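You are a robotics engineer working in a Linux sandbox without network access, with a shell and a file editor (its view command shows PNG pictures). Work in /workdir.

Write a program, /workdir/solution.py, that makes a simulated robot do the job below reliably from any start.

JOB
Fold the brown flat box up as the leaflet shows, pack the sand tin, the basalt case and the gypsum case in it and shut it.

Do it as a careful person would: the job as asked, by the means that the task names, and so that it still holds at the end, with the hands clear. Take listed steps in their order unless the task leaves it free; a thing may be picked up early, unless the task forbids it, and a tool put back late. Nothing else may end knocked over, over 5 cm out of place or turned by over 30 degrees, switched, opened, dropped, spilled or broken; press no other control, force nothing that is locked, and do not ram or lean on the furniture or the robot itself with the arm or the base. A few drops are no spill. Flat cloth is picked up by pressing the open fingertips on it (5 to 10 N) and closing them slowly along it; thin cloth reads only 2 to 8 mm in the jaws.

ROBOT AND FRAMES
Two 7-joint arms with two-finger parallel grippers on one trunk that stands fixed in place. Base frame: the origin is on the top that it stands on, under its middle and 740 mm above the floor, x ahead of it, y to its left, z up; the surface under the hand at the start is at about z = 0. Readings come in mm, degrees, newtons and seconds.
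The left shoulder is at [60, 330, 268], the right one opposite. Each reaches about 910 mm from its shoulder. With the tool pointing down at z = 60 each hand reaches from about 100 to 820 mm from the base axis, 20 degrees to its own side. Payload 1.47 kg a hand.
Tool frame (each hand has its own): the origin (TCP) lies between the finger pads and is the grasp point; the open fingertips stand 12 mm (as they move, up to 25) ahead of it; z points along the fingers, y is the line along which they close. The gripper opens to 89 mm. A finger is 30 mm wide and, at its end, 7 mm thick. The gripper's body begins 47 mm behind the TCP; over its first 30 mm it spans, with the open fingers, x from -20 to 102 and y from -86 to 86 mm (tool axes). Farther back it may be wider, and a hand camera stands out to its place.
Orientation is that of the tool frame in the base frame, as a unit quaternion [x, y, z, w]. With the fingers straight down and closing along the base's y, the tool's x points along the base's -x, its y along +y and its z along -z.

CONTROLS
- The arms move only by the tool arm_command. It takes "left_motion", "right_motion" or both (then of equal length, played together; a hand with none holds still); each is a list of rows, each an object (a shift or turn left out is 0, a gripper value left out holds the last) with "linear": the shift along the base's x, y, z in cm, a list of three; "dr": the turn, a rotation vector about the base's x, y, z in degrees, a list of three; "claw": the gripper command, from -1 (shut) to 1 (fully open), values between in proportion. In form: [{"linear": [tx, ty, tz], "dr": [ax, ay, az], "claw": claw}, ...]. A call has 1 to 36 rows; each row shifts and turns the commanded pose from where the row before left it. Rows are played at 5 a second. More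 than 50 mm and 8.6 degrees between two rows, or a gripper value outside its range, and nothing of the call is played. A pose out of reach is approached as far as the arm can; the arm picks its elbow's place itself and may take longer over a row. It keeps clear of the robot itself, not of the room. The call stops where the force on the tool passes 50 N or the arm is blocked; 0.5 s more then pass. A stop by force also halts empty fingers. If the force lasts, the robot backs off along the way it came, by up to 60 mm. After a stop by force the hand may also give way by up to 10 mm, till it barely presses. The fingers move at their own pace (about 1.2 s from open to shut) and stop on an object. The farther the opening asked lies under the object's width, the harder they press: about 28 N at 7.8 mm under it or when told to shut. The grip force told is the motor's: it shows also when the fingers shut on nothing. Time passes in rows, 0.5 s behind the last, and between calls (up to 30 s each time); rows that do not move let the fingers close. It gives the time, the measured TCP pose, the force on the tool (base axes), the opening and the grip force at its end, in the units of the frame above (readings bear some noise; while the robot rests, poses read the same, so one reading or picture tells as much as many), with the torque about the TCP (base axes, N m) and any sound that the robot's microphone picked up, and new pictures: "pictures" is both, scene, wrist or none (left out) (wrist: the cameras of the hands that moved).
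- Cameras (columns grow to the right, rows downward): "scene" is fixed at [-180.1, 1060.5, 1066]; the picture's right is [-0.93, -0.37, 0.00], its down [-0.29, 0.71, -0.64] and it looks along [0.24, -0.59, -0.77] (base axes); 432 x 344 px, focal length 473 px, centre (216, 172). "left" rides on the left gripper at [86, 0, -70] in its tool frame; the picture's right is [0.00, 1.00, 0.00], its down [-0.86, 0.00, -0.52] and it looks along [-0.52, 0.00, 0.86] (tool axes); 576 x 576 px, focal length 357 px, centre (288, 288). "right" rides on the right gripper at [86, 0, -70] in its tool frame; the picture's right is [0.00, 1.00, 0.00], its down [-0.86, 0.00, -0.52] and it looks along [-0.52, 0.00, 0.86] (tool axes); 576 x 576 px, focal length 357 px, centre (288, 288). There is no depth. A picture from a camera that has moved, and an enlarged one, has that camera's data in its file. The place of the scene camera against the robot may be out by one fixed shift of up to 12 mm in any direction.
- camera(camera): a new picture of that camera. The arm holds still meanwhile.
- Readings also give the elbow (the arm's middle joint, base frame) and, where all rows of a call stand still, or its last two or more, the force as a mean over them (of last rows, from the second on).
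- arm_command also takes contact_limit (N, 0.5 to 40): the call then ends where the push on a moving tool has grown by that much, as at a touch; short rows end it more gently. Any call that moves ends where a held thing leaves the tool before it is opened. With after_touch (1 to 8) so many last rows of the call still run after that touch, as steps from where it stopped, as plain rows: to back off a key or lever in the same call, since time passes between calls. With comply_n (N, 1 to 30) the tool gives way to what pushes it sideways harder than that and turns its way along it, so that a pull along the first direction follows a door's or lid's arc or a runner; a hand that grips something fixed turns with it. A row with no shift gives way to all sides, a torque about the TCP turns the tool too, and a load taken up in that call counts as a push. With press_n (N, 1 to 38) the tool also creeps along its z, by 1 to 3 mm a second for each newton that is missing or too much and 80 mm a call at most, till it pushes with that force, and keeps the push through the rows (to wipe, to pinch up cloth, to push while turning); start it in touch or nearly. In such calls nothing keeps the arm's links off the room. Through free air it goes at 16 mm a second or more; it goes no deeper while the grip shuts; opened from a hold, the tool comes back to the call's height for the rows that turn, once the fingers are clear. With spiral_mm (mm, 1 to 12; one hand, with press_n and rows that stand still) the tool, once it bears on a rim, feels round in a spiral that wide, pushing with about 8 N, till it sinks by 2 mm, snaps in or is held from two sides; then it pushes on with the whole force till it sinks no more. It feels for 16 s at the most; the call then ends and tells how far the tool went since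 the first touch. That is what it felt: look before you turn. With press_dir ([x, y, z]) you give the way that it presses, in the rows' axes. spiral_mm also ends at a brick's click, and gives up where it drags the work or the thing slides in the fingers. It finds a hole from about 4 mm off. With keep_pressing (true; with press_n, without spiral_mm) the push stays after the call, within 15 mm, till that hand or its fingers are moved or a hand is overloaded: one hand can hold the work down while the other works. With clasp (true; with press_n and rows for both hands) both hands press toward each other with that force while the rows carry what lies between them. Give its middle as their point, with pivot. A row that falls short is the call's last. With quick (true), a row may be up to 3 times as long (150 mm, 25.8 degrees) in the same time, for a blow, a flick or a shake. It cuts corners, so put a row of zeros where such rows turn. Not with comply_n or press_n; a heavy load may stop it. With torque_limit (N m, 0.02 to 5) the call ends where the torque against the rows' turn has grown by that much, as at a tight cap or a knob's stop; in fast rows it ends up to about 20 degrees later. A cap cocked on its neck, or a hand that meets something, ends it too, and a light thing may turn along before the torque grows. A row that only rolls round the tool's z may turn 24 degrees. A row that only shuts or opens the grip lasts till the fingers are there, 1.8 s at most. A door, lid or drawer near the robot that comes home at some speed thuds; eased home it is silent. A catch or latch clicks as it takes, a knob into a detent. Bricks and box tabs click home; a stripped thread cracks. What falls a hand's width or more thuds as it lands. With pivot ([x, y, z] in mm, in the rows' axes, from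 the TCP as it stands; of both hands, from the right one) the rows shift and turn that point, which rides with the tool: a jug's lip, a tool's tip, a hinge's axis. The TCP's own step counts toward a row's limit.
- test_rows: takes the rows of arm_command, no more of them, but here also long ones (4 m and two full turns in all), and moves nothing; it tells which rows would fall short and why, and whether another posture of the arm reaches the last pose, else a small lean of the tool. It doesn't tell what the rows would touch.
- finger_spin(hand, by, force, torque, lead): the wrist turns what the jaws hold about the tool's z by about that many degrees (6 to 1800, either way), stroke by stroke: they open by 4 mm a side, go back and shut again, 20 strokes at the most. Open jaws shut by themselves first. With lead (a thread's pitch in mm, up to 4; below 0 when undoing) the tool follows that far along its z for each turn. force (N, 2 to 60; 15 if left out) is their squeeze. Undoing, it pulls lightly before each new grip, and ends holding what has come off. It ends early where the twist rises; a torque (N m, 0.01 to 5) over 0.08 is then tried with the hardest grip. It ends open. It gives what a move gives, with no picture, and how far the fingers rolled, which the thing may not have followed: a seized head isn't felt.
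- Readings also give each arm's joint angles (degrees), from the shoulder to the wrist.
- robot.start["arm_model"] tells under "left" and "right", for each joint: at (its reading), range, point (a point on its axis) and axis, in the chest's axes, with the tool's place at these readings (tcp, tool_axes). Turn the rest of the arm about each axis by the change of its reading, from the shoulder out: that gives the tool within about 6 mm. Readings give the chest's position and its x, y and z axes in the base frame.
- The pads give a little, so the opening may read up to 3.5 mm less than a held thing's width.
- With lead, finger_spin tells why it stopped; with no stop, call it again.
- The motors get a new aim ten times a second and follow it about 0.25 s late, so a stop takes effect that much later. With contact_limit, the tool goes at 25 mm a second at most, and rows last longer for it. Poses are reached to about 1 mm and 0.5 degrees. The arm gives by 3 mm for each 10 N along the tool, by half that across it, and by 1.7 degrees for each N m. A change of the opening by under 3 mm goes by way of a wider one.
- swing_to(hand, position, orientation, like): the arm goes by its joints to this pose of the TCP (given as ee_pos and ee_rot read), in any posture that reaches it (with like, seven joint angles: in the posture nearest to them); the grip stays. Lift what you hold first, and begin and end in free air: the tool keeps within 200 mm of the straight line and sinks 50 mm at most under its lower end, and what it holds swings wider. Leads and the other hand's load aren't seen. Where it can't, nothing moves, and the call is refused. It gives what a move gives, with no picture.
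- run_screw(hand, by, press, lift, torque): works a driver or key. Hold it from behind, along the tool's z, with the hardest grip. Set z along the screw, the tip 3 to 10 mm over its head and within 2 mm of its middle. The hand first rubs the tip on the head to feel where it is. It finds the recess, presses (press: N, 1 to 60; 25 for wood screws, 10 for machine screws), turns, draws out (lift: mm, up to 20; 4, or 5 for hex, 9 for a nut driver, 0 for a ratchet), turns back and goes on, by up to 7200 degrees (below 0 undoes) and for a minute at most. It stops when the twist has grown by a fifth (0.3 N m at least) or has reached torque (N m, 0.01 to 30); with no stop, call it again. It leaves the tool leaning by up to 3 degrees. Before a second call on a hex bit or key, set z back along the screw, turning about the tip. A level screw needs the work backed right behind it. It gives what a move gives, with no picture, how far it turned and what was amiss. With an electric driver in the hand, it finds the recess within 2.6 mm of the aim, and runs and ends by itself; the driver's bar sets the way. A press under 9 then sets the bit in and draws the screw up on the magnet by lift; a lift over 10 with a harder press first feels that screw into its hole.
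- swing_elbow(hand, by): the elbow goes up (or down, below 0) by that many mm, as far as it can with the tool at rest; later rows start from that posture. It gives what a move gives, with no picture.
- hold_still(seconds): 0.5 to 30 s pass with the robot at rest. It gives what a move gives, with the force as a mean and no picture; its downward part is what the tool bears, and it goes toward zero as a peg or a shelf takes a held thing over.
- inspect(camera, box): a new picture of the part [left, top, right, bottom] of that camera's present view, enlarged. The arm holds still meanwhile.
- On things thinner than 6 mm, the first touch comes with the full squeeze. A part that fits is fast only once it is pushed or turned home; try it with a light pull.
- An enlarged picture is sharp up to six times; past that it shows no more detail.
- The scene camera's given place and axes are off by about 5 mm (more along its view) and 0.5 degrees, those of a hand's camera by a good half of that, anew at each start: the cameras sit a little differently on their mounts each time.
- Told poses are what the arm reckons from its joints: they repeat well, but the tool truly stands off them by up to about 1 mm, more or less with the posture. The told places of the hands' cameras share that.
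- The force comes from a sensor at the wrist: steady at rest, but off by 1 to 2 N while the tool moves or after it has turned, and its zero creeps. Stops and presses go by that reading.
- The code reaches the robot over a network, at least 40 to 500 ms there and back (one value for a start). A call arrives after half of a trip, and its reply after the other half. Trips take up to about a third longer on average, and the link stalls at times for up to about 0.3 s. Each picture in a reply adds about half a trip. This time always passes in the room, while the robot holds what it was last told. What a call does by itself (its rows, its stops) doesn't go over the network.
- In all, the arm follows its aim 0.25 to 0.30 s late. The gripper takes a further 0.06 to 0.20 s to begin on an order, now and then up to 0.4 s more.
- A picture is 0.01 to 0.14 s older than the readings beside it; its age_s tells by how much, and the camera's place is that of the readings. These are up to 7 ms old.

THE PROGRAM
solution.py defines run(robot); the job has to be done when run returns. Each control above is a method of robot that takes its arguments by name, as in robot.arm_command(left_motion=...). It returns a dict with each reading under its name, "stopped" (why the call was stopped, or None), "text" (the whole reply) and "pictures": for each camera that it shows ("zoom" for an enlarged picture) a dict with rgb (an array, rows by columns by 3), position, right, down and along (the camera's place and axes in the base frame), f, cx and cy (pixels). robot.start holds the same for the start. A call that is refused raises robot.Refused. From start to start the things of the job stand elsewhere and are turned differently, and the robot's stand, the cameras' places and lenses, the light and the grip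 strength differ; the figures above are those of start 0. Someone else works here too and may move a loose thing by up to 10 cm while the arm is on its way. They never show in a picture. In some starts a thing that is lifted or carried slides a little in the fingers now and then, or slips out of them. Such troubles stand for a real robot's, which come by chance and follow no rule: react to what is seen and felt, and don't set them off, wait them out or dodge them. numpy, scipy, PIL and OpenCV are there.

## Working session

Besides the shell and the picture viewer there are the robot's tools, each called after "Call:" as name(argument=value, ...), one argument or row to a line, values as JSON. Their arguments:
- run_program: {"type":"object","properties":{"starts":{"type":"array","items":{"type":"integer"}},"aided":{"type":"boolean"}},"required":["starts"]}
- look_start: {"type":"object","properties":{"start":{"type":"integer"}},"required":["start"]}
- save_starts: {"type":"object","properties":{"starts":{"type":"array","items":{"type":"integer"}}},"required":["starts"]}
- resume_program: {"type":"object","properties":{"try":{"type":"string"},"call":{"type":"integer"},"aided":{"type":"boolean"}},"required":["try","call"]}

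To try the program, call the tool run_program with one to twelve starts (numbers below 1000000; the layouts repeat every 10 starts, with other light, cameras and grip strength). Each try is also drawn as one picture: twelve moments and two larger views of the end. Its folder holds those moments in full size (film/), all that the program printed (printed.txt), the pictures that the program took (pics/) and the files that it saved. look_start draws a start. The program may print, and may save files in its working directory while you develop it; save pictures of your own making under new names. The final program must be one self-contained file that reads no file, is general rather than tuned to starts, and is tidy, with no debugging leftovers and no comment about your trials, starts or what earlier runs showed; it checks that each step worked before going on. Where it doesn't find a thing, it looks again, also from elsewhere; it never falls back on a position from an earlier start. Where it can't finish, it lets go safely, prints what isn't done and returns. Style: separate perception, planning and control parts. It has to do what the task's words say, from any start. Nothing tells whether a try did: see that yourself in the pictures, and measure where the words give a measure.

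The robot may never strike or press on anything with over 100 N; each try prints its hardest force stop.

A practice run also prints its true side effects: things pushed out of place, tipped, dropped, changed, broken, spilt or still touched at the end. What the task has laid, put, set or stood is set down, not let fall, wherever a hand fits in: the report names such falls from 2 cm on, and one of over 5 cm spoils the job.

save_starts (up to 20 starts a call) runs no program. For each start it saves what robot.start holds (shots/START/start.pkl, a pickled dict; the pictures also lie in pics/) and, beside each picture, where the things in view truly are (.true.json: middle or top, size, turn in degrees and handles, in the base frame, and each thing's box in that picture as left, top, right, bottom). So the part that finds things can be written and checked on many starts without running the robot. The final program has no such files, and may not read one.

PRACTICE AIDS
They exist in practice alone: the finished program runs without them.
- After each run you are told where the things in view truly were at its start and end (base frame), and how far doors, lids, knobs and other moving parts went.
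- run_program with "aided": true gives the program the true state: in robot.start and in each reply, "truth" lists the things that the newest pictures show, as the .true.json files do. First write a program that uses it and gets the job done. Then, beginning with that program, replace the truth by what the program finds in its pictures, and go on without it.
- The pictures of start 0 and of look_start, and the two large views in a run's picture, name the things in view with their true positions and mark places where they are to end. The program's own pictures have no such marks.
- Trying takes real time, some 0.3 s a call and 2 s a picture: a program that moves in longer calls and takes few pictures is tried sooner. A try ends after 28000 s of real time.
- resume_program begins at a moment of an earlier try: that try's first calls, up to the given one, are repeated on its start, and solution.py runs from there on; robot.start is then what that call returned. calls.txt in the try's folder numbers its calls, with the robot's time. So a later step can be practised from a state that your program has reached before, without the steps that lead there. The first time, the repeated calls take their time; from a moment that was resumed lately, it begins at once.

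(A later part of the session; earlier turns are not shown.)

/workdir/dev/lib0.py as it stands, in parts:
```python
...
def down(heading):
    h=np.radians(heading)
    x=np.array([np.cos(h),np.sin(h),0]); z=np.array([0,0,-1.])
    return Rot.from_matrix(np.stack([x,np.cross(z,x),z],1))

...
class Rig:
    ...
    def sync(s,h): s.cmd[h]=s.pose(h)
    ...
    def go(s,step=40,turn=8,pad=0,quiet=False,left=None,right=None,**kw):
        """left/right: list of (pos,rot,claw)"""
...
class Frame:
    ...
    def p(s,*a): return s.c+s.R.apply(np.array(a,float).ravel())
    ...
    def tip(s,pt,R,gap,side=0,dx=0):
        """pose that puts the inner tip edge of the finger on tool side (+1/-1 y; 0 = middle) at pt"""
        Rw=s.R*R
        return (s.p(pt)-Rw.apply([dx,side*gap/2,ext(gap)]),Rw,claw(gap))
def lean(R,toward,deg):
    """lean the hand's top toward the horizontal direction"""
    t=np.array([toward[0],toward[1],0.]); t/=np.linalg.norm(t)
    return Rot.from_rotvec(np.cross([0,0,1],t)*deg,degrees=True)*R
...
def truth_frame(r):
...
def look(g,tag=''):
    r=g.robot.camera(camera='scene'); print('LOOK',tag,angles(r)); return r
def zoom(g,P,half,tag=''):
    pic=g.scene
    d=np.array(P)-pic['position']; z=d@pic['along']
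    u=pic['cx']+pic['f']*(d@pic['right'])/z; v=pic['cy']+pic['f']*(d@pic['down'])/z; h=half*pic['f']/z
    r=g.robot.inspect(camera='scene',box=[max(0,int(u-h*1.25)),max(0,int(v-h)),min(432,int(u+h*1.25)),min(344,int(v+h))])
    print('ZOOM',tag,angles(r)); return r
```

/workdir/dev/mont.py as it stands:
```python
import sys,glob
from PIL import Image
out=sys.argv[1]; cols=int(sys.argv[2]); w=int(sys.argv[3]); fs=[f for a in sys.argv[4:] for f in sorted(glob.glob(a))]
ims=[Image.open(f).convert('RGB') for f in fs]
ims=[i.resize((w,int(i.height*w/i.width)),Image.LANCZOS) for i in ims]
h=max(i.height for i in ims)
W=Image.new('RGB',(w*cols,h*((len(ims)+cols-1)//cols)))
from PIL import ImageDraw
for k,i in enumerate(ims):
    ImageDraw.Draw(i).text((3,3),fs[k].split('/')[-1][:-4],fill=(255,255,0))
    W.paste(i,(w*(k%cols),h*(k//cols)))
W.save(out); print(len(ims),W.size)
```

Call:
run_program(
  starts=[51],
  aided=true,
)

```text
start 51: the program ran to its end; ended at 20 s after 10 calls; force stops 0; side effects: none; picture: runs/007_start51/film.png
truly, at the start (base frame, mm): brown flat box middle [97.0, 167.0, 2.0], turned 4.0 degrees; sand tin middle [22.0, -116.0, 10.0], turned -17.0 degrees; brown flat box inside top [97.0, 169.0, 3.0], turned 4.0 degrees; basalt case middle [232.0, -152.0, 10.0], turned 60.0 degrees; gypsum case middle [121.0, -150.0, 10.0], turned 87.0 degrees; brown flat box right side middle [213.0, 176.0, 2.0], turned to 0.0 degrees (shut 90.0, open 0.0); brown flat box right back ear middle [204.0, 295.0, 2.0], turned to 0.0 degrees (shut 90.0, open 0.0); brown flat box right front ear middle [221.0, 53.0, 2.0], turned to -0.0 degrees (shut 90.0, open 0.0); brown flat box right lid wing middle [185.0, 414.0, 2.0],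 turned to 0.0 degrees (shut 90.0, open 0.0); brown flat box back wall middle [88.0, 288.0, 2.0], turned to -0.0 degrees (shut 90.0, open 0.0); brown flat box inner wall middle [110.0, -7.0, 2.0], turned to 0.0 degrees (shut 90.0, open 0.0); brown flat box front wall middle [106.0, 47.0, 2.0], turned to -0.0 degrees (shut 90.0, open 0.0); brown flat box wall top middle [108.0, 19.0, 2.0], turned to -0.0 degrees (shut 90.0, open 0.0)
truly, at the end (base frame, mm): brown flat box middle [182.0, 121.0, 2.0], turned 8.0 degrees; sand tin middle [22.0, -116.0, 10.0], turned -17.0 degrees; brown flat box inside top [182.0, 123.0, 3.0], turned 8.0 degrees; basalt case middle [232.0, -152.0, 10.0], turned 60.0 degrees; gypsum case middle [121.0, -150.0, 10.0], turned 87.0 degrees; brown flat box right side middle [297.0, 137.0, 2.0], turned to 0.0 degrees (shut 90.0, open 0.0); brown flat box right front ear middle [313.0, 16.0, 2.0], turned to 0.0 degrees (shut 90.0, open 0.0); brown flat box front wall middle [198.0, 2.0, 2.0], turned to 0.1 degrees (shut 90.0, open 0.0); brown flat box wall top middle [202.0, -25.0, 2.0], turned to -0.0 degrees (shut 90.0, open 0.0); brown flat box inner wall middle [206.0, -52.0, 2.0], turned to -0.0 degrees (shut 90.0, open 0.0); brown flat box back wall middle [166.0, 241.0, 2.0], turned to -0.0 degrees (shut 90.0, open 0.0); brown flat box right back ear middle [280.0, 256.0, 2.0], turned to 0.5 degrees (shut 90.0, open 0.0); brown flat box left side middle [67.0, 106.0, 2.0], turned to 0.2 degrees (shut 90.0, open 0.0); brown flat box lid middle [150.0, 355.0, 2.0], turned to 0.0 degrees (shut 90.0, open 0.0); brown flat box left front ear middle [84.0, -16.0, 2.0], turned to 0.0 degrees (shut 90.0, open 0.0); brown flat box left back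 ear middle [51.0, 225.0, 2.0], turned to 0.3 degrees (shut 90.0, open 0.0)
truly, parts that move: brown flat box right side turns from 90 (shut) to 0 (open) degrees: 0 at the start, 0 to 0 on the way, 0 at the end; brown flat box right back ear turns from 90 (shut) to 0 (open) degrees: 0 at the start, 0 to 0.5 on the way, 0.5 at the end; brown flat box right front ear turns from 90 (shut) to 0 (open) degrees: -0 at the start, -0 to -0 on the way, 0 at the end; brown flat box right lid wing turns from 90 (shut) to 0 (open) degrees: 0 at the start, 0 to 0.1 on the way, 0.1 at the end; brown flat box back wall turns from 90 (shut) to 0 (open) degrees: -0 at the start, -0 to -0 on the way, -0 at the end; brown flat box inner wall turns from 90 (shut) to 0 (open) degrees: 0 at the start, 0 to 0 on the way, -0 at the end; brown flat box front wall turns from 90 (shut) to 0 (open) degrees: -0 at the start, -0 to 0.1 on the way, 0.1 at the end; brown flat box wall top turns from 90 (shut) to 0 (open) degrees: -0 at the start, -0 to -0 on the way, -0 at the end
[3.1]  left p=[380.1, 330.4, 300.3] cmd=[380.0, 330.0, 300.0] dR=0.3 F=[-0.5, 0.5, 0.6] M=[-0.07, -0.07, 0.04] gap=88.7 q=[14, -32, -11, 134, -6, 78, -84]
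[3.1]  right p=[300.2, -19.1, 249.6] cmd=[300.0, -20.0, 250.0] dR=0.2 F=[0.2, 0.5, -0.8] M=[-0.12, 0.04, -0.06] gap=88.7 q=[44, -16, 7, 129, 2, 66, -39]
[5.5]  right p=[126.5, 169.7, 111.4] cmd=[126.9, 169.1, 112.0] dR=0.1 F=[0.3, 0.7, -0.4] M=[-0.15, 0.08, -0.06] gap=88.7 q=[60, 16, 24, 118, -9, 47, -5]
[6.8]  right p=[127.3, 169.8, 19.4] cmd=[126.9, 169.1, 20.0] dR=0.1 F=[-0.1, 0.5, -0.6] M=[-0.12, 0.01, -0.06] gap=88.7 q=[64, 27, 19, 120, -15, 35, -1]
[8.6]  right p=[127.6, 169.5, 15.2] cmd=[126.9, 169.1, 9.0] dR=0.0 F=[0.1, 0.3, 0.7] M=[-0.19, 0.04, -0.08] gap=88.7 q=[64, 28, 18, 120, -15, 34, -1]
[10.9]  right p=[127.6, 169.5, 15.2] cmd=[126.9, 169.1, 9.0] dR=0.0 F=[0.2, 0.3, 0.7] M=[-0.17, 0.06, -0.06] gap=88.7 q=[64, 28, 18, 120, -15, 34, -1]
   NOTE ["right hand out of reach, approached as far as the arm can: row 1 (row 1: the arm would meet the robot's body; short by 0.0 mm and 0.0 degrees)"]
[12.3]  right p=[127.3, 169.3, 15.0] cmd=[127.6, 169.5, 15.2] dR=0.2 F=[0.3, 0.0, 2.4] M=[-0.19, 0.11, -0.04] gap=88.7 q=[38, 37, 46, 118, -41, 42, 16]
[15.7]  right p=[242.3, 105.9, 13.8] cmd=[245.0, 100.0, 15.0] dR=0.9 F=[-4.8, 2.1, 17.5] M=[-0.21, 0.66, -0.23] gap=90.1 q=[20, 32, 46, 126, -38, 37, 3]
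[16.8]  right p=[247.7, 93.7, 63.8] cmd=[245.0, 100.0, 72.0] dR=1.0 F=[0.2, 0.5, -0.8] M=[-0.12, 0.06, -0.07] gap=88.7 q=[14, 23, 53, 128, -30, 41, -2]
LOOK  {'box': ([182.0, 121.0, 2.0], 8.0, 0), 'right side': 0.0, 'right front ear': 0.0, 'front wall': 0.1, 'wall top': -0.0, 'inner wall': -0.0, 'right back ear': 0.5, 'back wall': -0.0, 'left side': 0.2, 'left front ear': 0.0, 'left back ear': 0.3, 'lid': 0.0}
   NOTE ["left hand out of reach, approached as far as the arm can: row 7 (row 7: the arm would meet the robot's body; short by 18.0 mm and 0.0 degrees)"]
[19.9]  left p=[172.9, 269.3, 171.5] cmd=[95.0, 245.0, 124.0] dR=0.4 F=[-0.3, -0.1, -0.2] M=[0.03, -0.07, 0.04] gap=88.7 q=[40, -88, -9, 176, -9, 92, -51]
```

```bash
cd /workdir && cat $(ls -d runs/* | tail -1)/printed.txt | cut -c1-400
```

```text
[3.1]  left p=[380.1, 330.4, 300.3] cmd=[380.0, 330.0, 300.0] dR=0.3 F=[-0.5, 0.5, 0.6] M=[-0.07, -0.07, 0.04] gap=88.7 q=[14, -32, -11, 134, -6, 78, -84]
[3.1]  right p=[300.2, -19.1, 249.6] cmd=[300.0, -20.0, 250.0] dR=0.2 F=[0.2, 0.5, -0.8] M=[-0.12, 0.04, -0.06] gap=88.7 q=[44, -16, 7, 129, 2, 66, -39]
[5.5]  right p=[126.5, 169.7, 111.4] cmd=[126.9, 169.1, 112.0] dR=0.1 F=[0.3, 0.7, -0.4] M=[-0.15, 0.08, -0.06] gap=88.7 q=[60, 16, 24, 118, -9, 47, -5]
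[6.8]  right p=[127.3, 169.8, 19.4] cmd=[126.9, 169.1, 20.0] dR=0.1 F=[-0.1, 0.5, -0.6] M=[-0.12, 0.01, -0.06] gap=88.7 q=[64, 27, 19, 120, -15, 35, -1]
[8.6]  right p=[127.6, 169.5, 15.2] cmd=[126.9, 169.1, 9.0] dR=0.0 F=[0.1, 0.3, 0.7] M=[-0.19, 0.04, -0.08] gap=88.7 q=[64, 28, 18, 120, -15, 34, -1]
[10.9]  right p=[127.6, 169.5, 15.2] cmd=[126.9, 169.1, 9.0] dR=0.0 F=[0.2, 0.3, 0.7] M=[-0.17, 0.06, -0.06] gap=88.7 q=[64, 28, 18, 120, -15, 34, -1]
   NOTE ["right hand out of reach, approached as far as the arm can: row 1 (row 1: the arm would meet the robot's body; short by 0.0 mm and 0.0 degrees)"]
[12.3]  right p=[127.3, 169.3, 15.0] cmd=[127.6, 169.5, 15.2] dR=0.2 F=[0.3, 0.0, 2.4] M=[-0.19, 0.11, -0.04] gap=88.7 q=[38, 37, 46, 118, -41, 42, 16]
[15.7]  right p=[242.3, 105.9, 13.8] cmd=[245.0, 100.0, 15.0] dR=0.9 F=[-4.8, 2.1, 17.5] M=[-0.21, 0.66, -0.23] gap=90.1 q=[20, 32, 46, 126, -38, 37, 3]
[16.8]  right p=[247.7, 93.7, 63.8] cmd=[245.0, 100.0, 72.0] dR=1.0 F=[0.2, 0.5, -0.8] M=[-0.12, 0.06, -0.07] gap=88.7 q=[14, 23, 53, 128, -30, 41, -2]
LOOK  {'box': ([182.0, 121.0, 2.0], 8.0, 0), 'right side': 0.0, 'right front ear': 0.0, 'front wall': 0.1, 'wall top': -0.0, 'inner wall': -0.0, 'right back ear': 0.5, 'back wall': -0.0, 'left side': 0.2, 'left front ear': 0.0, 'left back ear': 0.3, 'lid': 0.0}
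   NOTE ["left hand out of reach, approached as far as the arm can: row 7 (row 7: the arm would meet the robot's body; short by 18.0 mm and 0.0 degrees)"]
[19.9]  left p=[172.9, 269.3, 171.5] cmd=[95.0, 245.0, 124.0] dR=0.4 F=[-0.3, -0.1, -0.2] M=[0.03, -0.07, 0.04] gap=88.7 q=[40, -88, -9, 176, -9, 92, -51]
```

```bash
cd /workdir && cat > dev/e3.py <<'E'
def run(robot):
    g=Rig(robot); g.scene=robot.start['pictures']['scene']
    B=truth_frame(robot.start)
    g.go(left=([380,330,300],down(-90)),right=([300,-20,250],down(90),1))
    r=g.go(right=[B.tip([80,30,100],down(0),89),B.tip([80,30,6],down(0),89)])
    r=g.go(right=(None,None),press_n=15,pad=8,keep_pressing=True)
    B2=Frame([225,100],0)
    r=g.go(right=B2.tip([80,30,3],down(0),89),step=8,pad=1,press_n=15)
    r=g.go(right=B2.tip([80,30,60],down(0),89)); g.sync('right')
    r=g.go(right=B2.tip([0,-100,300],down(90),89),left=B2.tip([60,300,300],down(-90),89),pictures='both')
    print(r['truth'])
    B=truth_frame(r); print(B.c,B.yaw)
    # holder: left, lifter: right
    g.go(left=B.tip([0,80,100],down(-90),0),right=B.tip([140,-60,100],down(90),89,1))
    g.go(left=B.tip([0,80,6],down(-90),0))
    r=g.go(left=(None,None),press_n=25,pad=8,keep_pressing=True)
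    R=lean(down(90),(1,0),8)
    zoom(g,B.p(90,-60,30),100)
E
cat dev/lib0.py dev/e3.py > solution.py
```

```text
(no output)
```

Call:
run_program(
  starts=[51],
  aided=true,
)

```text
start 51: the program ran to its end; ended at 26 s after 10 calls; force stops 0; side effects: post box is still touched; picture: runs/008_start51/film.png
truly, at the start (base frame, mm): brown flat box middle [97.0, 167.0, 2.0], turned 4.0 degrees; sand tin middle [22.0, -116.0, 10.0], turned -17.0 degrees; brown flat box inside top [97.0, 169.0, 3.0], turned 4.0 degrees; basalt case middle [232.0, -152.0, 10.0], turned 60.0 degrees; gypsum case middle [121.0, -150.0, 10.0], turned 87.0 degrees; brown flat box right side middle [213.0, 176.0, 2.0], turned to 0.0 degrees (shut 90.0, open 0.0); brown flat box right back ear middle [204.0, 295.0, 2.0], turned to 0.0 degrees (shut 90.0, open 0.0); brown flat box right front ear middle [221.0, 53.0, 2.0], turned to -0.0 degrees (shut 90.0, open 0.0); brown flat box right lid wing middle [185.0, 414.0, 2.0], turned to 0.0 degrees (shut 90.0, open 0.0); brown flat box back wall middle [88.0, 288.0, 2.0], turned to -0.0 degrees (shut 90.0, open 0.0); brown flat box inner wall middle [110.0, -7.0, 2.0], turned to 0.0 degrees (shut 90.0, open 0.0); brown flat box front wall middle [106.0, 47.0, 2.0], turned to -0.0 degrees (shut 90.0, open 0.0); brown flat box wall top middle [108.0, 19.0, 2.0], turned to -0.0 degrees (shut 90.0, open 0.0)
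truly, at the end (base frame, mm): brown flat box middle [209.0, 137.0, 2.0], turned 2.0 degrees; sand tin middle [22.0, -116.0, 10.0], turned -17.0 degrees; brown flat box inside top [209.0, 139.0, 3.0], turned 2.0 degrees; basalt case middle [232.0, -152.0, 10.0], turned 60.0 degrees; gypsum case middle [121.0, -150.0, 10.0], turned 87.0 degrees; brown flat box back wall middle [206.0, 258.0, 2.0], turned to 0.1 degrees (shut 90.0, open 0.0); brown flat box right back ear middle [321.0, 261.0, 2.0], turned to 1.4 degrees (shut 90.0, open 0.0); brown flat box left back ear middle [90.0, 254.0, 2.0], turned to 0.3 degrees (shut 90.0, open 0.0); brown flat box right side middle [325.0, 140.0, 2.0], turned to 0.1 degrees (shut 90.0, open 0.0); brown flat box right front ear middle [328.0, 18.0, 2.0], turned to 0.0 degrees (shut 90.0, open 0.0); brown flat box left side middle [94.0, 134.0, 2.0], turned to 0.1 degrees (shut 90.0, open 0.0); brown flat box lid middle [203.0, 373.0, 2.0], turned to -0.1 degrees (shut 90.0, open 0.0); brown flat box front wall middle [212.0, 16.0, 2.0], turned to 0.1 degrees (shut 90.0, open 0.0); brown flat box wall top middle [213.0, -11.0, 2.0], turned to -0.0 degrees (shut 90.0, open 0.0); brown flat box inner wall middle [214.0, -38.0, 2.0], turned to -0.0 degrees (shut 90.0, open 0.0); brown flat box right lid wing middle [308.0, 380.0, 2.0], turned to 0.0 degrees (shut 90.0, open 0.0)
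truly, parts that move: brown flat box right side turns from 90 (shut) to 0 (open) degrees: 0 at the start, 0 to 0.1 on the way, 0.1 at the end; brown flat box right back ear turns from 90 (shut) to 0 (open) degrees: 0 at the start, 0 to 1.4 on the way, 1.4 at the end; brown flat box right front ear turns from 90 (shut) to 0 (open) degrees: -0 at the start, -0 to -0 on the way, 0 at the end; brown flat box right lid wing turns from 90 (shut) to 0 (open) degrees: 0 at the start, 0 to 0 on the way, 0 at the end; brown flat box back wall turns from 90 (shut) to 0 (open) degrees: -0 at the start, -0 to 0.1 on the way, 0.1 at the end; brown flat box inner wall turns from 90 (shut) to 0 (open) degrees: 0 at the start, 0 to 0 on the way, -0 at the end; brown flat box front wall turns from 90 (shut) to 0 (open) degrees: -0 at the start, -0 to 0.1 on the way, 0.1 at the end; brown flat box wall top turns from 90 (shut) to 0 (open) degrees: -0 at the start, -0 to -0 on the way, -0 at the end
ntre': [214.0, -38.0, 2.0], 'handles': [[214.0, -53.0, 2.0]], 'moves': 'turns', 'axis': [-1.0, -0.03, 0.0], 'pivot': [213.0, -14.0, 2.0], 'now': -0.0, 'shut_open': [90.0, 0.0]}, {'name': 'brown flat box lid', 'centre': [202.0, 374.0, 2.0], 'moves': 'turns', 'axis': [1.0, 0.03, 0.0], 'pivot': [205.0, 282.0, 2.0], 'now': 0.0, 'shut_open': [90.0, 0.0]}, {'name': 'brown flat box right front ear', 'centre': [328.0, 18.0, 2.0], 'handles': [[324.0, -5.0, 2.0]], 'moves': 'turns', 'axis': [-1.0, -0.03, 0.0], 'pivot': [328.0, 47.0, 2.0], 'now': 0.0, 'shut_open': [90.0, 0.0]}, {'name': 'brown flat box lid flap', 'centre': [199.0, 484.0, 2.0], 'handles': [[199.0, 497.0, 2.0]], 'moves': 'turns', 'axis': [1.0, 0.03, 0.0], 'pivot': [200.0, 465.0, 2.0], 'now': 0.0, 'shut_open': [90.0, 0.0]}, {'name': 'brown flat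 box left front ear', 'centre': [97.0, 12.0, 2.0], 'handles': [[107.0, -11.0, 2.0]], 'moves': 'turns', 'axis': [-1.0, -0.03, 0.0], 'pivot': [95.0, 41.0, 2.0], 'now': 0.0, 'shut_open': [90.0, 0.0]}, {'name': 'brown flat box right back ear', 'centre': [321.0, 261.0, 2.0], 'handles': [[316.0, 281.0, 3.0]], 'moves': 'turns', 'axis': [1.0, 0.03, 0.0], 'pivot': [323.0, 234.0, 2.0], 'now': 1.4, 'shut_open': [90.0, 0.0]}, {'name': 'brown flat box back wall', 'centre': [206.0, 258.0, 2.0], 'moves': 'turns', 'axis': [1.0, 0.03, 0.0], 'pivot': [206.0, 234.0, 2.0], 'now': -0.0, 'shut_open': [90.0, 0.0]}, {'name': 'brown flat box right side', 'centre': [325.0, 141.0, 2.0], 'moves': 'turns', 'axis': [0.03, -1.0, 0.0], 'pivot': [300.0, 140.0, 2.0], 'now': -0.0, 'shut_open': [90.0, 0.0]}]
[209. 137.   0.] 1.7887685012415986
[20.9]  left p=[206.9, 217.2, 123.6] cmd=[206.5, 217.0, 124.4] dR=0.2 F=[-0.6, 0.4, 0.3] M=[-0.04, -0.1, 0.03] gap=0.0 q=[27, -62, 14, 178, 13, 64, -60]
[20.9]  right p=[305.8, 79.9, 112.2] cmd=[306.3, 80.0, 112.0] dR=0.5 F=[0.8, 0.7, -0.7] M=[-0.15, 0.14, -0.06] gap=88.7 q=[42, 11, 18, 124, -5, 45, -28]
[23.4]  left p=[206.6, 217.7, 30.3] cmd=[206.5, 217.0, 30.4] dR=0.2 F=[-0.3, -0.2, 0.4] M=[0.04, -0.07, 0.04] gap=0.0 q=[82, -68, -77, 180, -77, 68, -7]
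[25.9]  left p=[206.8, 217.4, 26.8] cmd=[206.5, 217.0, 30.4] dR=0.3 F=[-6.7, 4.3, 27.7] M=[0.07, 0.06, 0.04] gap=0.0 q=[82, -67, -78, 180, -78, 67, -7]
ZOOM  {'box': ([209.0, 137.0, 2.0], 2.0, 0), 'back wall': 0.1, 'right back ear': 1.4, 'left back ear': 0.3, 'right side': 0.1, 'right front ear': 0.0, 'left side': 0.1, 'lid': -0.1, 'front wall': 0.1, 'wall top': -0.0, 'inner wall': -0.0, 'right lid wing': 0.0}
```

```bash
cd /workdir && D=$(ls -d runs/* | tail -1); cat $D/printed.txt | cut -c1-200 | head -12; python3 dev/mont.py pics/m.png 2 800 "$D/pics/0[01][1-9]*.png"
```

```text
[3.1]  left p=[380.1, 330.4, 300.3] cmd=[380.0, 330.0, 300.0] dR=0.3 F=[-0.5, 0.5, 0.6] M=[-0.07, -0.07, 0.04] gap=88.7 q=[14, -32, -11, 134, -6, 78, -84]
[3.1]  right p=[300.2, -19.1, 249.6] cmd=[300.0, -20.0, 250.0] dR=0.2 F=[0.2, 0.5, -0.8] M=[-0.12, 0.04, -0.06] gap=88.7 q=[44, -16, 7, 129, 2, 66, -39]
[6.6]  right p=[174.7, 203.0, 18.3] cmd=[174.7, 202.5, 18.0] dR=0.3 F=[0.6, 1.1, -0.8] M=[-0.22, 0.11, -0.1] gap=88.7 q=[63, 33, 16, 110, -14, 39, 84]
[9.2]  right p=[174.8, 204.7, 15.1] cmd=[174.7, 202.5, 18.0] dR=0.4 F=[-0.5, -3.5, 14.8] M=[-0.47, 0.07, -0.1] gap=89.1 q=[63, 34, 16, 110, -14, 38, 84]
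[13.9]  right p=[303.6, 133.3, 11.8] cmd=[305.0, 130.0, 15.0] dR=0.8 F=[-4.4, 1.7, 12.2] M=[-0.27, 0.15, -0.12] gap=91.1 q=[48, 30, 14, 117, -12, 34, 70]
[15.1]  right p=[307.4, 124.5, 64.0] cmd=[305.0, 130.0, 72.0] dR=0.4 F=[0.6, 0.6, -0.8] M=[-0.16, 0.1, -0.08] gap=88.7 q=[47, 23, 15, 117, -9, 42, 68]
[18.2]  left p=[285.1, 399.8, 311.4] cmd=[285.0, 400.0, 312.0] dR=0.3 F=[-0.4, -0.2, 0.6] M=[0.04, -0.07, 0.03] gap=88.7 q=[8, -52, -16, 142, -12, 89, -92]
[18.2]  right p=[224.1, -0.0, 312.5] cmd=[225.0, 0.0, 312.0] dR=0.2 F=[0.4, 0.6, -1.0] M=[-0.13, 0.08, -0.07] gap=88.7 q=[44, -22, 16, 124, 6, 78, -32]
[{'name': 'brown flat box', 'centre': [209.0, 137.0, 2.0], 'size': [183.0, 193.0, 3.0], 'yaw': 2.0, 'tilt': 0, 'foot_top_z': [0.0, 3.0]}, {'name': 'sand tin', 'centre': [22.0, -116.0, 10.0], 'size': [
[209. 137.   0.] 1.7887685012415986
[20.9]  left p=[206.9, 217.2, 123.6] cmd=[206.5, 217.0, 124.4] dR=0.2 F=[-0.6, 0.4, 0.3] M=[-0.04, -0.1, 0.03] gap=0.0 q=[27, -62, 14, 178, 13, 64, -60]
[20.9]  right p=[305.8, 79.9, 112.2] cmd=[306.3, 80.0, 112.0] dR=0.5 F=[0.8, 0.7, -0.7] M=[-0.15, 0.14, -0.06] gap=88.7 q=[42, 11, 18, 124, -5, 45, -28]
4 (1600, 1600)
```

View /workdir/pics/m.png

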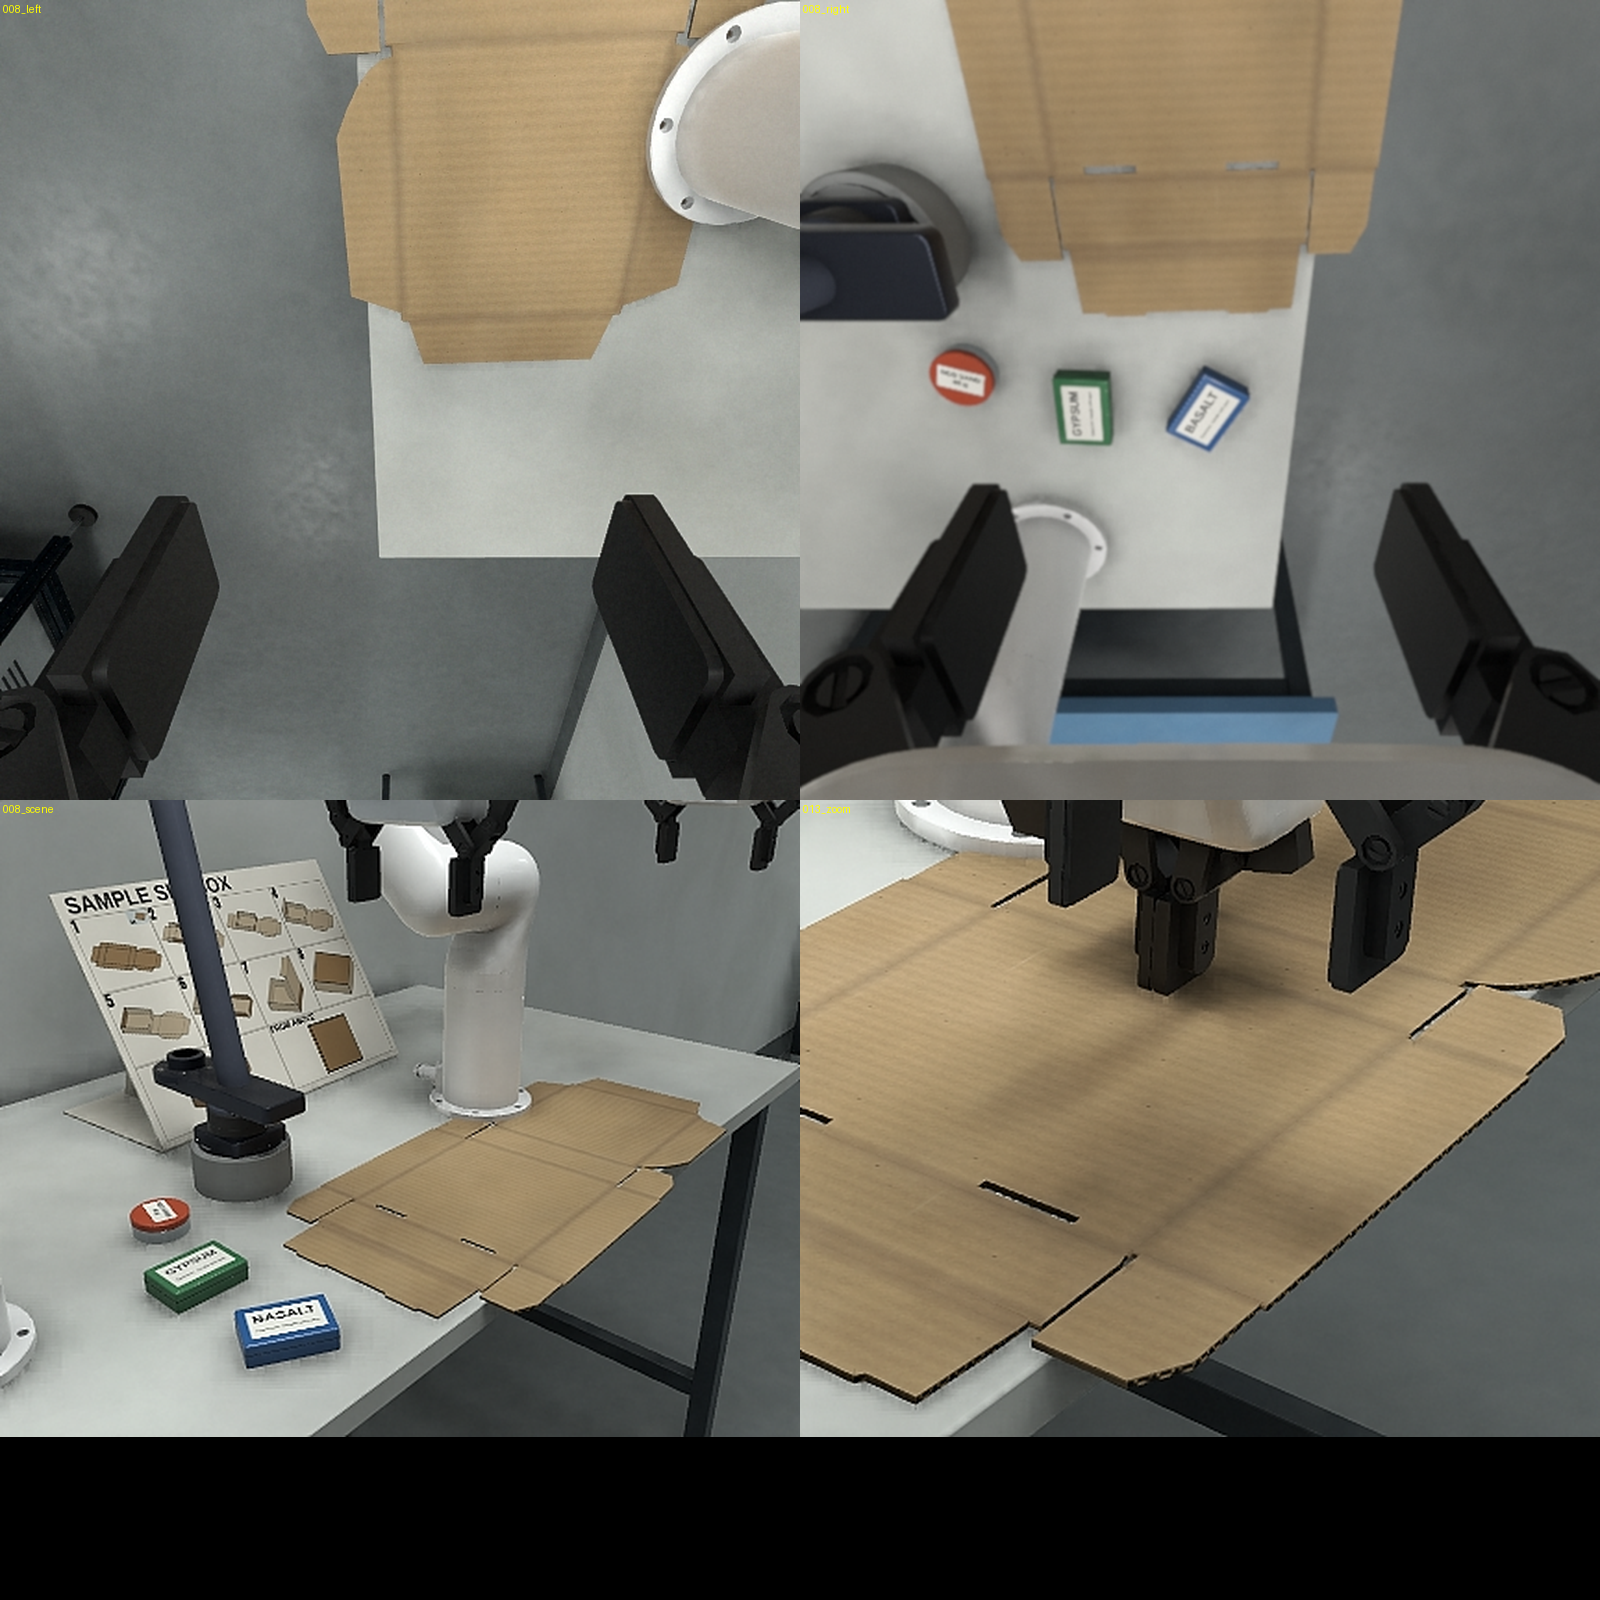

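```bash
cd /workdir && cat > dev/e4.py <<'E'
def run(robot):
    g=Rig(robot); r=look(g); g.scene=r['pictures']['scene']
    B=truth_frame(r); print(B.c,B.yaw)
    def arc(s,rad,a): # point on outer face of the side at angle a
        a=np.radians(a); return [s*(91.5+rad*np.cos(a)+1.5*np.sin(a)),-60,1.5+rad*np.sin(a)-1.5*np.cos(a)]
    R=lean(down(90),(1,0),8)
    g.go(right=B.tip([150,-60,8],R,89,1))
    g.go(right=B.tip([150,-60,0.5],R,89,1),step=3)
    for u in (143,141,140,139,138,137):
        g.go(right=B.tip([u,-60,0.5],R,89,1),step=2,pad=2)
    zoom(g,B.p(120,-60,20),60)
    for a in (4,8,15,30,45):
        g.go(right=B.tip(arc(1,45.5-a/8,a),R,89,1),step=2,pad=2)
        if a in (8,45): zoom(g,B.p(120,-60,20),60)
    for a in (60,90,110,125):
        g.go(right=B.tip(arc(1,35,a),R,89,1),step=5,pad=2)
        zoom(g,B.p(100,-60,20),70)
        g.go(right=B.tip(arc(1,35,a-50),R,89,1),step=5,pad=2)
        zoom(g,B.p(100,-60,20),70)
    robot.hold_still(seconds=15); look(g)
E
cat dev/lib0.py dev/e4.py > solution.py
cat > dev/last.sh <<'E'
#!/bin/bash
# usage: last.sh [cols] [width] [glob]
cd /workdir; D=$(ls -d runs/* | tail -1); echo $D
cut -c1-${W:-330} $D/printed.txt | tail -${N:-80}
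python3 dev/mont.py pics/m.png ${1:-4} ${2:-440} "$D/pics/${3:-*zoom.png}"
E
chmod +x dev/last.sh
```

```text
(no output)
```

Call:
resume_program(
  try="008_start51",
  call=9,
  aided=true,
)

```text
start 51: the program ran to its end; ended at 87 s after 35 calls; force stops 0; side effects: post box is still touched; picture: runs/009_start51/film.png
truly, at the start (base frame, mm): brown flat box middle [97.0, 167.0, 2.0], turned 4.0 degrees; sand tin middle [22.0, -116.0, 10.0], turned -17.0 degrees; brown flat box inside top [97.0, 169.0, 3.0], turned 4.0 degrees; basalt case middle [232.0, -152.0, 10.0], turned 60.0 degrees; gypsum case middle [121.0, -150.0, 10.0], turned 87.0 degrees; brown flat box right side middle [213.0, 176.0, 2.0], turned to 0.0 degrees (shut 90.0, open 0.0); brown flat box right back ear middle [204.0, 295.0, 2.0], turned to 0.0 degrees (shut 90.0, open 0.0); brown flat box right front ear middle [221.0, 53.0, 2.0], turned to -0.0 degrees (shut 90.0, open 0.0); brown flat box right lid wing middle [185.0, 414.0, 2.0], turned to 0.0 degrees (shut 90.0, open 0.0); brown flat box back wall middle [88.0, 288.0, 2.0], turned to -0.0 degrees (shut 90.0, open 0.0); brown flat box inner wall middle [110.0, -7.0, 2.0], turned to 0.0 degrees (shut 90.0, open 0.0); brown flat box front wall middle [106.0, 47.0, 2.0], turned to -0.0 degrees (shut 90.0, open 0.0); brown flat box wall top middle [108.0, 19.0, 2.0], turned to -0.0 degrees (shut 90.0, open 0.0)
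truly, at the end (base frame, mm): brown flat box middle [209.0, 136.0, 2.0], turned 1.0 degrees; sand tin middle [22.0, -116.0, 10.0], turned -17.0 degrees; brown flat box inside top [209.0, 138.0, 3.0], turned 1.0 degrees; basalt case middle [232.0, -152.0, 10.0], turned 60.0 degrees; gypsum case middle [121.0, -150.0, 10.0], turned 87.0 degrees; brown flat box back wall middle [207.0, 257.0, 2.0], turned to 0.2 degrees (shut 90.0, open 0.0); brown flat box right side middle [325.0, 139.0, 2.0], turned to 0.1 degrees (shut 90.0, open 0.0); brown flat box right front ear middle [327.0, 17.0, 2.0], turned to 0.0 degrees (shut 90.0, open 0.0); brown flat box front wall middle [212.0, 16.0, 2.0], turned to 0.1 degrees (shut 90.0, open 0.0); brown flat box wall top middle [212.0, -12.0, 2.0], turned to -0.0 degrees (shut 90.0, open 0.0); brown flat box right back ear middle [322.0, 259.0, 2.0], turned to 1.3 degrees (shut 90.0, open 0.0); brown flat box left back ear middle [91.0, 254.0, 2.0], turned to 0.3 degrees (shut 90.0, open 0.0); brown flat box inner wall middle [213.0, -39.0, 2.0], turned to -0.0 degrees (shut 90.0, open 0.0); brown flat box left side middle [94.0, 134.0, 2.0], turned to 0.1 degrees (shut 90.0, open 0.0); brown flat box lid middle [204.0, 373.0, 2.0], turned to -0.2 degrees (shut 90.0, open 0.0); brown flat box right lid wing middle [310.0, 378.0, 2.0], turned to 0.0 degrees (shut 90.0, open 0.0)
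truly, parts that move: brown flat box right side turns from 90 (shut) to 0 (open) degrees: 0 at the start, 0 to 5.9 on the way, 0.1 at the end; brown flat box right back ear turns from 90 (shut) to 0 (open) degrees: 0 at the start, 0 to 1.4 on the way, 1.3 at the end; brown flat box right front ear turns from 90 (shut) to 0 (open) degrees: -0 at the start, -0 to -0 on the way, 0 at the end; brown flat box right lid wing turns from 90 (shut) to 0 (open) degrees: 0 at the start, 0 to 0 on the way, 0 at the end; brown flat box back wall turns from 90 (shut) to 0 (open) degrees: -0 at the start, -0 to 0.2 on the way, 0.2 at the end; brown flat box inner wall turns from 90 (shut) to 0 (open) degrees: 0 at the start, 0 to 0 on the way, -0 at the end; brown flat box front wall turns from 90 (shut) to 0 (open) degrees: -0 at the start, -0 to 0.1 on the way, 0.1 at the end; brown flat box wall top turns from 90 (shut) to 0 (open) degrees: -0 at the start, -0 to -0 on the way, -0 at the end
ight side': 0.1, 'right front ear': 0.0, 'wall top': -0.0, 'right back ear': 1.3, 'left back ear': 0.3, 'inner wall': -0.0, 'left side': 0.1, 'lid': -0.2, 'left front ear': 0.0}
[58.9]  right p=[288.1, 79.3, 40.4] cmd=[287.7, 79.4, 40.9] dR=0.3 F=[0.5, 0.5, -0.4] M=[-0.11, 0.08, -0.06] gap=88.7 q=[39, 21, 20, 124, -1, 40, -33]
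ZOOM  {'box': ([209.0, 137.0, 2.0], 1.0, 0), 'back wall': 0.2, 'right side': 0.1, 'right front ear': 0.0, 'front wall': 0.1, 'right back ear': 1.3, 'wall top': -0.0, 'left back ear': 0.3, 'left side': 0.1, 'inner wall': -0.0, 'lid': -0.2, 'right lid wing': 0.0}
[62.1]  right p=[249.8, 79.1, 52.2] cmd=[249.4, 78.2, 53.0] dR=0.3 F=[0.8, 0.5, -0.5] M=[-0.1, 0.14, -0.05] gap=88.7 q=[41, 17, 22, 129, 1, 40, -30]
ZOOM  {'box': ([209.0, 137.0, 2.0], 1.0, 0), 'back wall': 0.2, 'front wall': 0.1, 'right side': 0.1, 'wall top': -0.0, 'right front ear': 0.0, 'right back ear': 1.3, 'left back ear': 0.3, 'inner wall': -0.0, 'left side': 0.1, 'lid': -0.2, 'left front ear': 0.0}
[64.7]  right p=[278.7, 80.2, 48.4] cmd=[278.7, 79.1, 49.1] dR=0.3 F=[0.6, 0.6, -0.9] M=[-0.14, 0.13, -0.06] gap=88.7 q=[39, 20, 20, 125, 0, 40, -32]
ZOOM  {'box': ([209.0, 137.0, 2.0], 1.0, 0), 'back wall': 0.2, 'right side': 0.1, 'right front ear': 0.0, 'front wall': 0.1, 'wall top': -0.0, 'right back ear': 1.3, 'left back ear': 0.3, 'left side': 0.1, 'inner wall': -0.0, 'lid': -0.2, 'right lid wing': 0.0}
[67.8]  right p=[241.4, 79.5, 49.0] cmd=[241.1, 78.0, 49.1] dR=0.2 F=[1.1, 0.2, -0.6] M=[-0.07, 0.19, -0.06] gap=88.7 q=[41, 17, 22, 130, 1, 39, -29]
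ZOOM  {'box': ([209.0, 137.0, 2.0], 1.0, 0), 'back wall': 0.2, 'front wall': 0.1, 'wall top': -0.0, 'right side': 0.1, 'right front ear': 0.0, 'right back ear': 1.3, 'left back ear': 0.3, 'inner wall': -0.0, 'left side': 0.1, 'lid': -0.2, 'left front ear': 0.0}
[70.4]  right p=[270.8, 80.9, 52.1] cmd=[270.4, 78.9, 53.0] dR=0.3 F=[0.3, 0.6, -0.2] M=[-0.12, 0.06, -0.05] gap=88.7 q=[42, 18, 19, 126, 1, 41, -32]
ZOOM  {'box': ([209.0, 137.0, 2.0], 1.0, 0), 'back wall': 0.2, 'right side': 0.1, 'right front ear': 0.0, 'front wall': 0.1, 'wall top': -0.0, 'right back ear': 1.3, 'left back ear': 0.3, 'inner wall': -0.0, 'left side': 0.1, 'lid': -0.2, 'right lid wing': 0.0}
LOOK  {'box': ([209.0, 136.0, 2.0], 1.0, 0), 'back wall': 0.2, 'right side': 0.1, 'right front ear': 0.0, 'front wall': 0.1, 'wall top': -0.0, 'right back ear': 1.3, 'left back ear': 0.3, 'inner wall': -0.0, 'left side': 0.1, 'lid': -0.2, 'right lid wing': 0.0}
```

```bash
W=190 /workdir/dev/last.sh
```

```text
runs/009_start51
LOOK  {'box': ([209.0, 137.0, 2.0], 2.0, 0), 'back wall': 0.1, 'right back ear': 1.4, 'left back ear': 0.3, 'right side': 0.1, 'right front ear': 0.0, 'left side': 0.1, 'lid': -0.1, 'front w
[209. 137.   0.] 1.7746864013243737
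[27.6]  right p=[318.4, 81.0, 26.1] cmd=[318.4, 80.4, 26.1] dR=0.3 F=[0.5, 0.6, -0.7] M=[-0.13, 0.09, -0.04] gap=88.7 q=[39, 26, 17, 120, -2, 40, -35]
[28.9]  right p=[318.4, 80.9, 18.4] cmd=[318.4, 80.4, 18.6] dR=0.3 F=[0.5, 0.8, -0.5] M=[-0.15, 0.1, -0.05] gap=88.7 q=[39, 27, 17, 120, -2, 39, -35]
[30.9]  right p=[311.5, 80.0, 18.8] cmd=[311.4, 80.1, 18.6] dR=0.3 F=[0.3, 0.9, -0.4] M=[-0.18, 0.07, -0.05] gap=88.7 q=[39, 26, 17, 122, -2, 38, -35]
[32.2]  right p=[309.9, 80.1, 18.6] cmd=[309.4, 80.1, 18.6] dR=0.3 F=[0.6, 0.9, -0.5] M=[-0.16, 0.12, -0.05] gap=88.7 q=[39, 26, 18, 122, -2, 38, -34]
[33.6]  right p=[308.4, 80.2, 18.8] cmd=[308.4, 80.1, 18.6] dR=0.3 F=[0.6, 0.4, -0.4] M=[-0.1, 0.12, -0.05] gap=88.7 q=[39, 26, 18, 122, -2, 38, -34]
[34.9]  right p=[307.7, 79.9, 18.9] cmd=[307.4, 80.0, 18.6] dR=0.3 F=[2.6, -0.1, -0.6] M=[-0.11, 0.03, -0.07] gap=88.7 q=[39, 26, 18, 122, -2, 38, -34]
[36.3]  right p=[307.6, 79.9, 19.1] cmd=[306.4, 80.0, 18.6] dR=0.5 F=[3.9, -0.1, -1.0] M=[-0.11, 0.08, -0.08] gap=88.7 q=[40, 26, 18, 122, -2, 38, -34]
[37.6]  right p=[307.6, 80.0, 19.4] cmd=[305.4, 80.0, 18.6] dR=0.5 F=[4.7, 0.8, -1.2] M=[-0.15, 0.07, -0.06] gap=88.7 q=[40, 25, 18, 122, -2, 38, -34]
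ZOOM  {'box': ([209.0, 137.0, 2.0], 2.0, 0), 'back wall': 0.1, 'right side': 1.2, 'right front ear': 0.0, 'front wall': 0.1, 'right back ear': 1.3, 'left back ear': 0.3, 'wall top': -0.0, 'l
[39.5]  right p=[307.4, 79.4, 20.9] cmd=[304.9, 79.9, 21.2] dR=0.6 F=[5.3, 0.3, -2.0] M=[-0.17, 0.06, -0.08] gap=88.7 q=[39, 25, 18, 122, -2, 38, -34]
[41.2]  right p=[306.8, 78.9, 23.6] cmd=[304.2, 79.9, 24.3] dR=0.5 F=[5.7, 0.3, -2.5] M=[-0.18, 0.16, -0.09] gap=88.7 q=[39, 25, 18, 122, -2, 39, -34]
ZOOM  {'box': ([209.0, 137.0, 2.0], 1.0, 0), 'back wall': 0.1, 'right side': 5.9, 'right front ear': 0.0, 'front wall': 0.1, 'right back ear': 1.3, 'left back ear': 0.3, 'wall top': -0.0, 'l
[43.3]  right p=[302.7, 80.0, 29.2] cmd=[302.4, 79.9, 29.4] dR=0.3 F=[0.6, 0.7, -0.2] M=[-0.13, 0.1, -0.06] gap=88.7 q=[39, 24, 18, 123, -1, 39, -34]
[45.6]  right p=[297.1, 80.0, 38.7] cmd=[296.8, 79.7, 39.2] dR=0.3 F=[0.8, 0.5, -0.3] M=[-0.11, 0.14, -0.06] gap=88.7 q=[39, 22, 19, 123, -1, 40, -34]
[48.0]  right p=[289.1, 80.2, 46.9] cmd=[289.2, 79.5, 46.7] dR=0.3 F=[0.5, 0.7, -0.7] M=[-0.14, 0.12, -0.05] gap=88.7 q=[40, 20, 19, 124, 0, 41, -33]
ZOOM  {'box': ([209.0, 137.0, 2.0], 1.0, 0), 'back wall': 0.2, 'right side': 0.1, 'right front ear': 0.0, 'front wall': 0.1, 'right back ear': 1.3, 'left back ear': 0.3, 'wall top': -0.0, 'l
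[50.0]  right p=[278.9, 80.0, 49.2] cmd=[278.7, 79.1, 49.1] dR=0.3 F=[0.8, 0.7, -0.6] M=[-0.15, 0.15, -0.05] gap=88.7 q=[40, 19, 20, 125, 0, 41, -33]
ZOOM  {'box': ([209.0, 137.0, 2.0], 1.0, 0), 'back wall': 0.2, 'right side': 0.1, 'right front ear': 0.0, 'front wall': 0.1, 'wall top': -0.0, 'right back ear': 1.3, 'left back ear': 0.3, 'l
[52.7]  right p=[294.9, 80.1, 23.6] cmd=[294.6, 79.6, 24.2] dR=0.3 F=[0.6, 0.4, -0.3] M=[-0.08, 0.11, -0.06] gap=88.7 q=[40, 24, 18, 124, -2, 38, -33]
ZOOM  {'box': ([209.0, 137.0, 2.0], 1.0, 0), 'back wall': 0.2, 'right side': 0.1, 'right front ear': 0.0, 'front wall': 0.1, 'right back ear': 1.3, 'left back ear': 0.3, 'wall top': -0.0, 'l
[56.2]  right p=[261.8, 79.2, 54.0] cmd=[261.4, 78.6, 54.6] dR=0.3 F=[0.9, 0.5, -0.7] M=[-0.11, 0.17, -0.06] gap=88.7 q=[40, 18, 21, 127, 1, 40, -31]
ZOOM  {'box': ([209.0, 137.0, 2.0], 1.0, 0), 'back wall': 0.2, 'front wall': 0.1, 'right side': 0.1, 'right front ear': 0.0, 'wall top': -0.0, 'right back ear': 1.3, 'left back ear': 0.3, 'i
[58.9]  right p=[288.1, 79.3, 40.4] cmd=[287.7, 79.4, 40.9] dR=0.3 F=[0.5, 0.5, -0.4] M=[-0.11, 0.08, -0.06] gap=88.7 q=[39, 21, 20, 124, -1, 40, -33]
ZOOM  {'box': ([209.0, 137.0, 2.0], 1.0, 0), 'back wall': 0.2, 'right side': 0.1, 'right front ear': 0.0, 'front wall': 0.1, 'right back ear': 1.3, 'wall top': -0.0, 'left back ear': 0.3, 'l
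[62.1]  right p=[249.8, 79.1, 52.2] cmd=[249.4, 78.2, 53.0] dR=0.3 F=[0.8, 0.5, -0.5] M=[-0.1, 0.14, -0.05] gap=88.7 q=[41, 17, 22, 129, 1, 40, -30]
ZOOM  {'box': ([209.0, 137.0, 2.0], 1.0, 0), 'back wall': 0.2, 'front wall': 0.1, 'right side': 0.1, 'wall top': -0.0, 'right front ear': 0.0, 'right back ear': 1.3, 'left back ear': 0.3, 'i
[64.7]  right p=[278.7, 80.2, 48.4] cmd=[278.7, 79.1, 49.1] dR=0.3 F=[0.6, 0.6, -0.9] M=[-0.14, 0.13, -0.06] gap=88.7 q=[39, 20, 20, 125, 0, 40, -32]
ZOOM  {'box': ([209.0, 137.0, 2.0], 1.0, 0), 'back wall': 0.2, 'right side': 0.1, 'right front ear': 0.0, 'front wall': 0.1, 'wall top': -0.0, 'right back ear': 1.3, 'left back ear': 0.3, 'l
[67.8]  right p=[241.4, 79.5, 49.0] cmd=[241.1, 78.0, 49.1] dR=0.2 F=[1.1, 0.2, -0.6] M=[-0.07, 0.19, -0.06] gap=88.7 q=[41, 17, 22, 130, 1, 39, -29]
ZOOM  {'box': ([209.0, 137.0, 2.0], 1.0, 0), 'back wall': 0.2, 'front wall': 0.1, 'wall top': -0.0, 'right side': 0.1, 'right front ear': 0.0, 'right back ear': 1.3, 'left back ear': 0.3, 'i
[70.4]  right p=[270.8, 80.9, 52.1] cmd=[270.4, 78.9, 53.0] dR=0.3 F=[0.3, 0.6, -0.2] M=[-0.12, 0.06, -0.05] gap=88.7 q=[42, 18, 19, 126, 1, 41, -32]
ZOOM  {'box': ([209.0, 137.0, 2.0], 1.0, 0), 'back wall': 0.2, 'right side': 0.1, 'right front ear': 0.0, 'front wall': 0.1, 'wall top': -0.0, 'right back ear': 1.3, 'left back ear': 0.3, 'i
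LOOK  {'box': ([209.0, 136.0, 2.0], 1.0, 0), 'back wall': 0.2, 'right side': 0.1, 'right front ear': 0.0, 'front wall': 0.1, 'wall top': -0.0, 'right back ear': 1.3, 'left back ear': 0.3, 'i
11 (1760, 1050)
```

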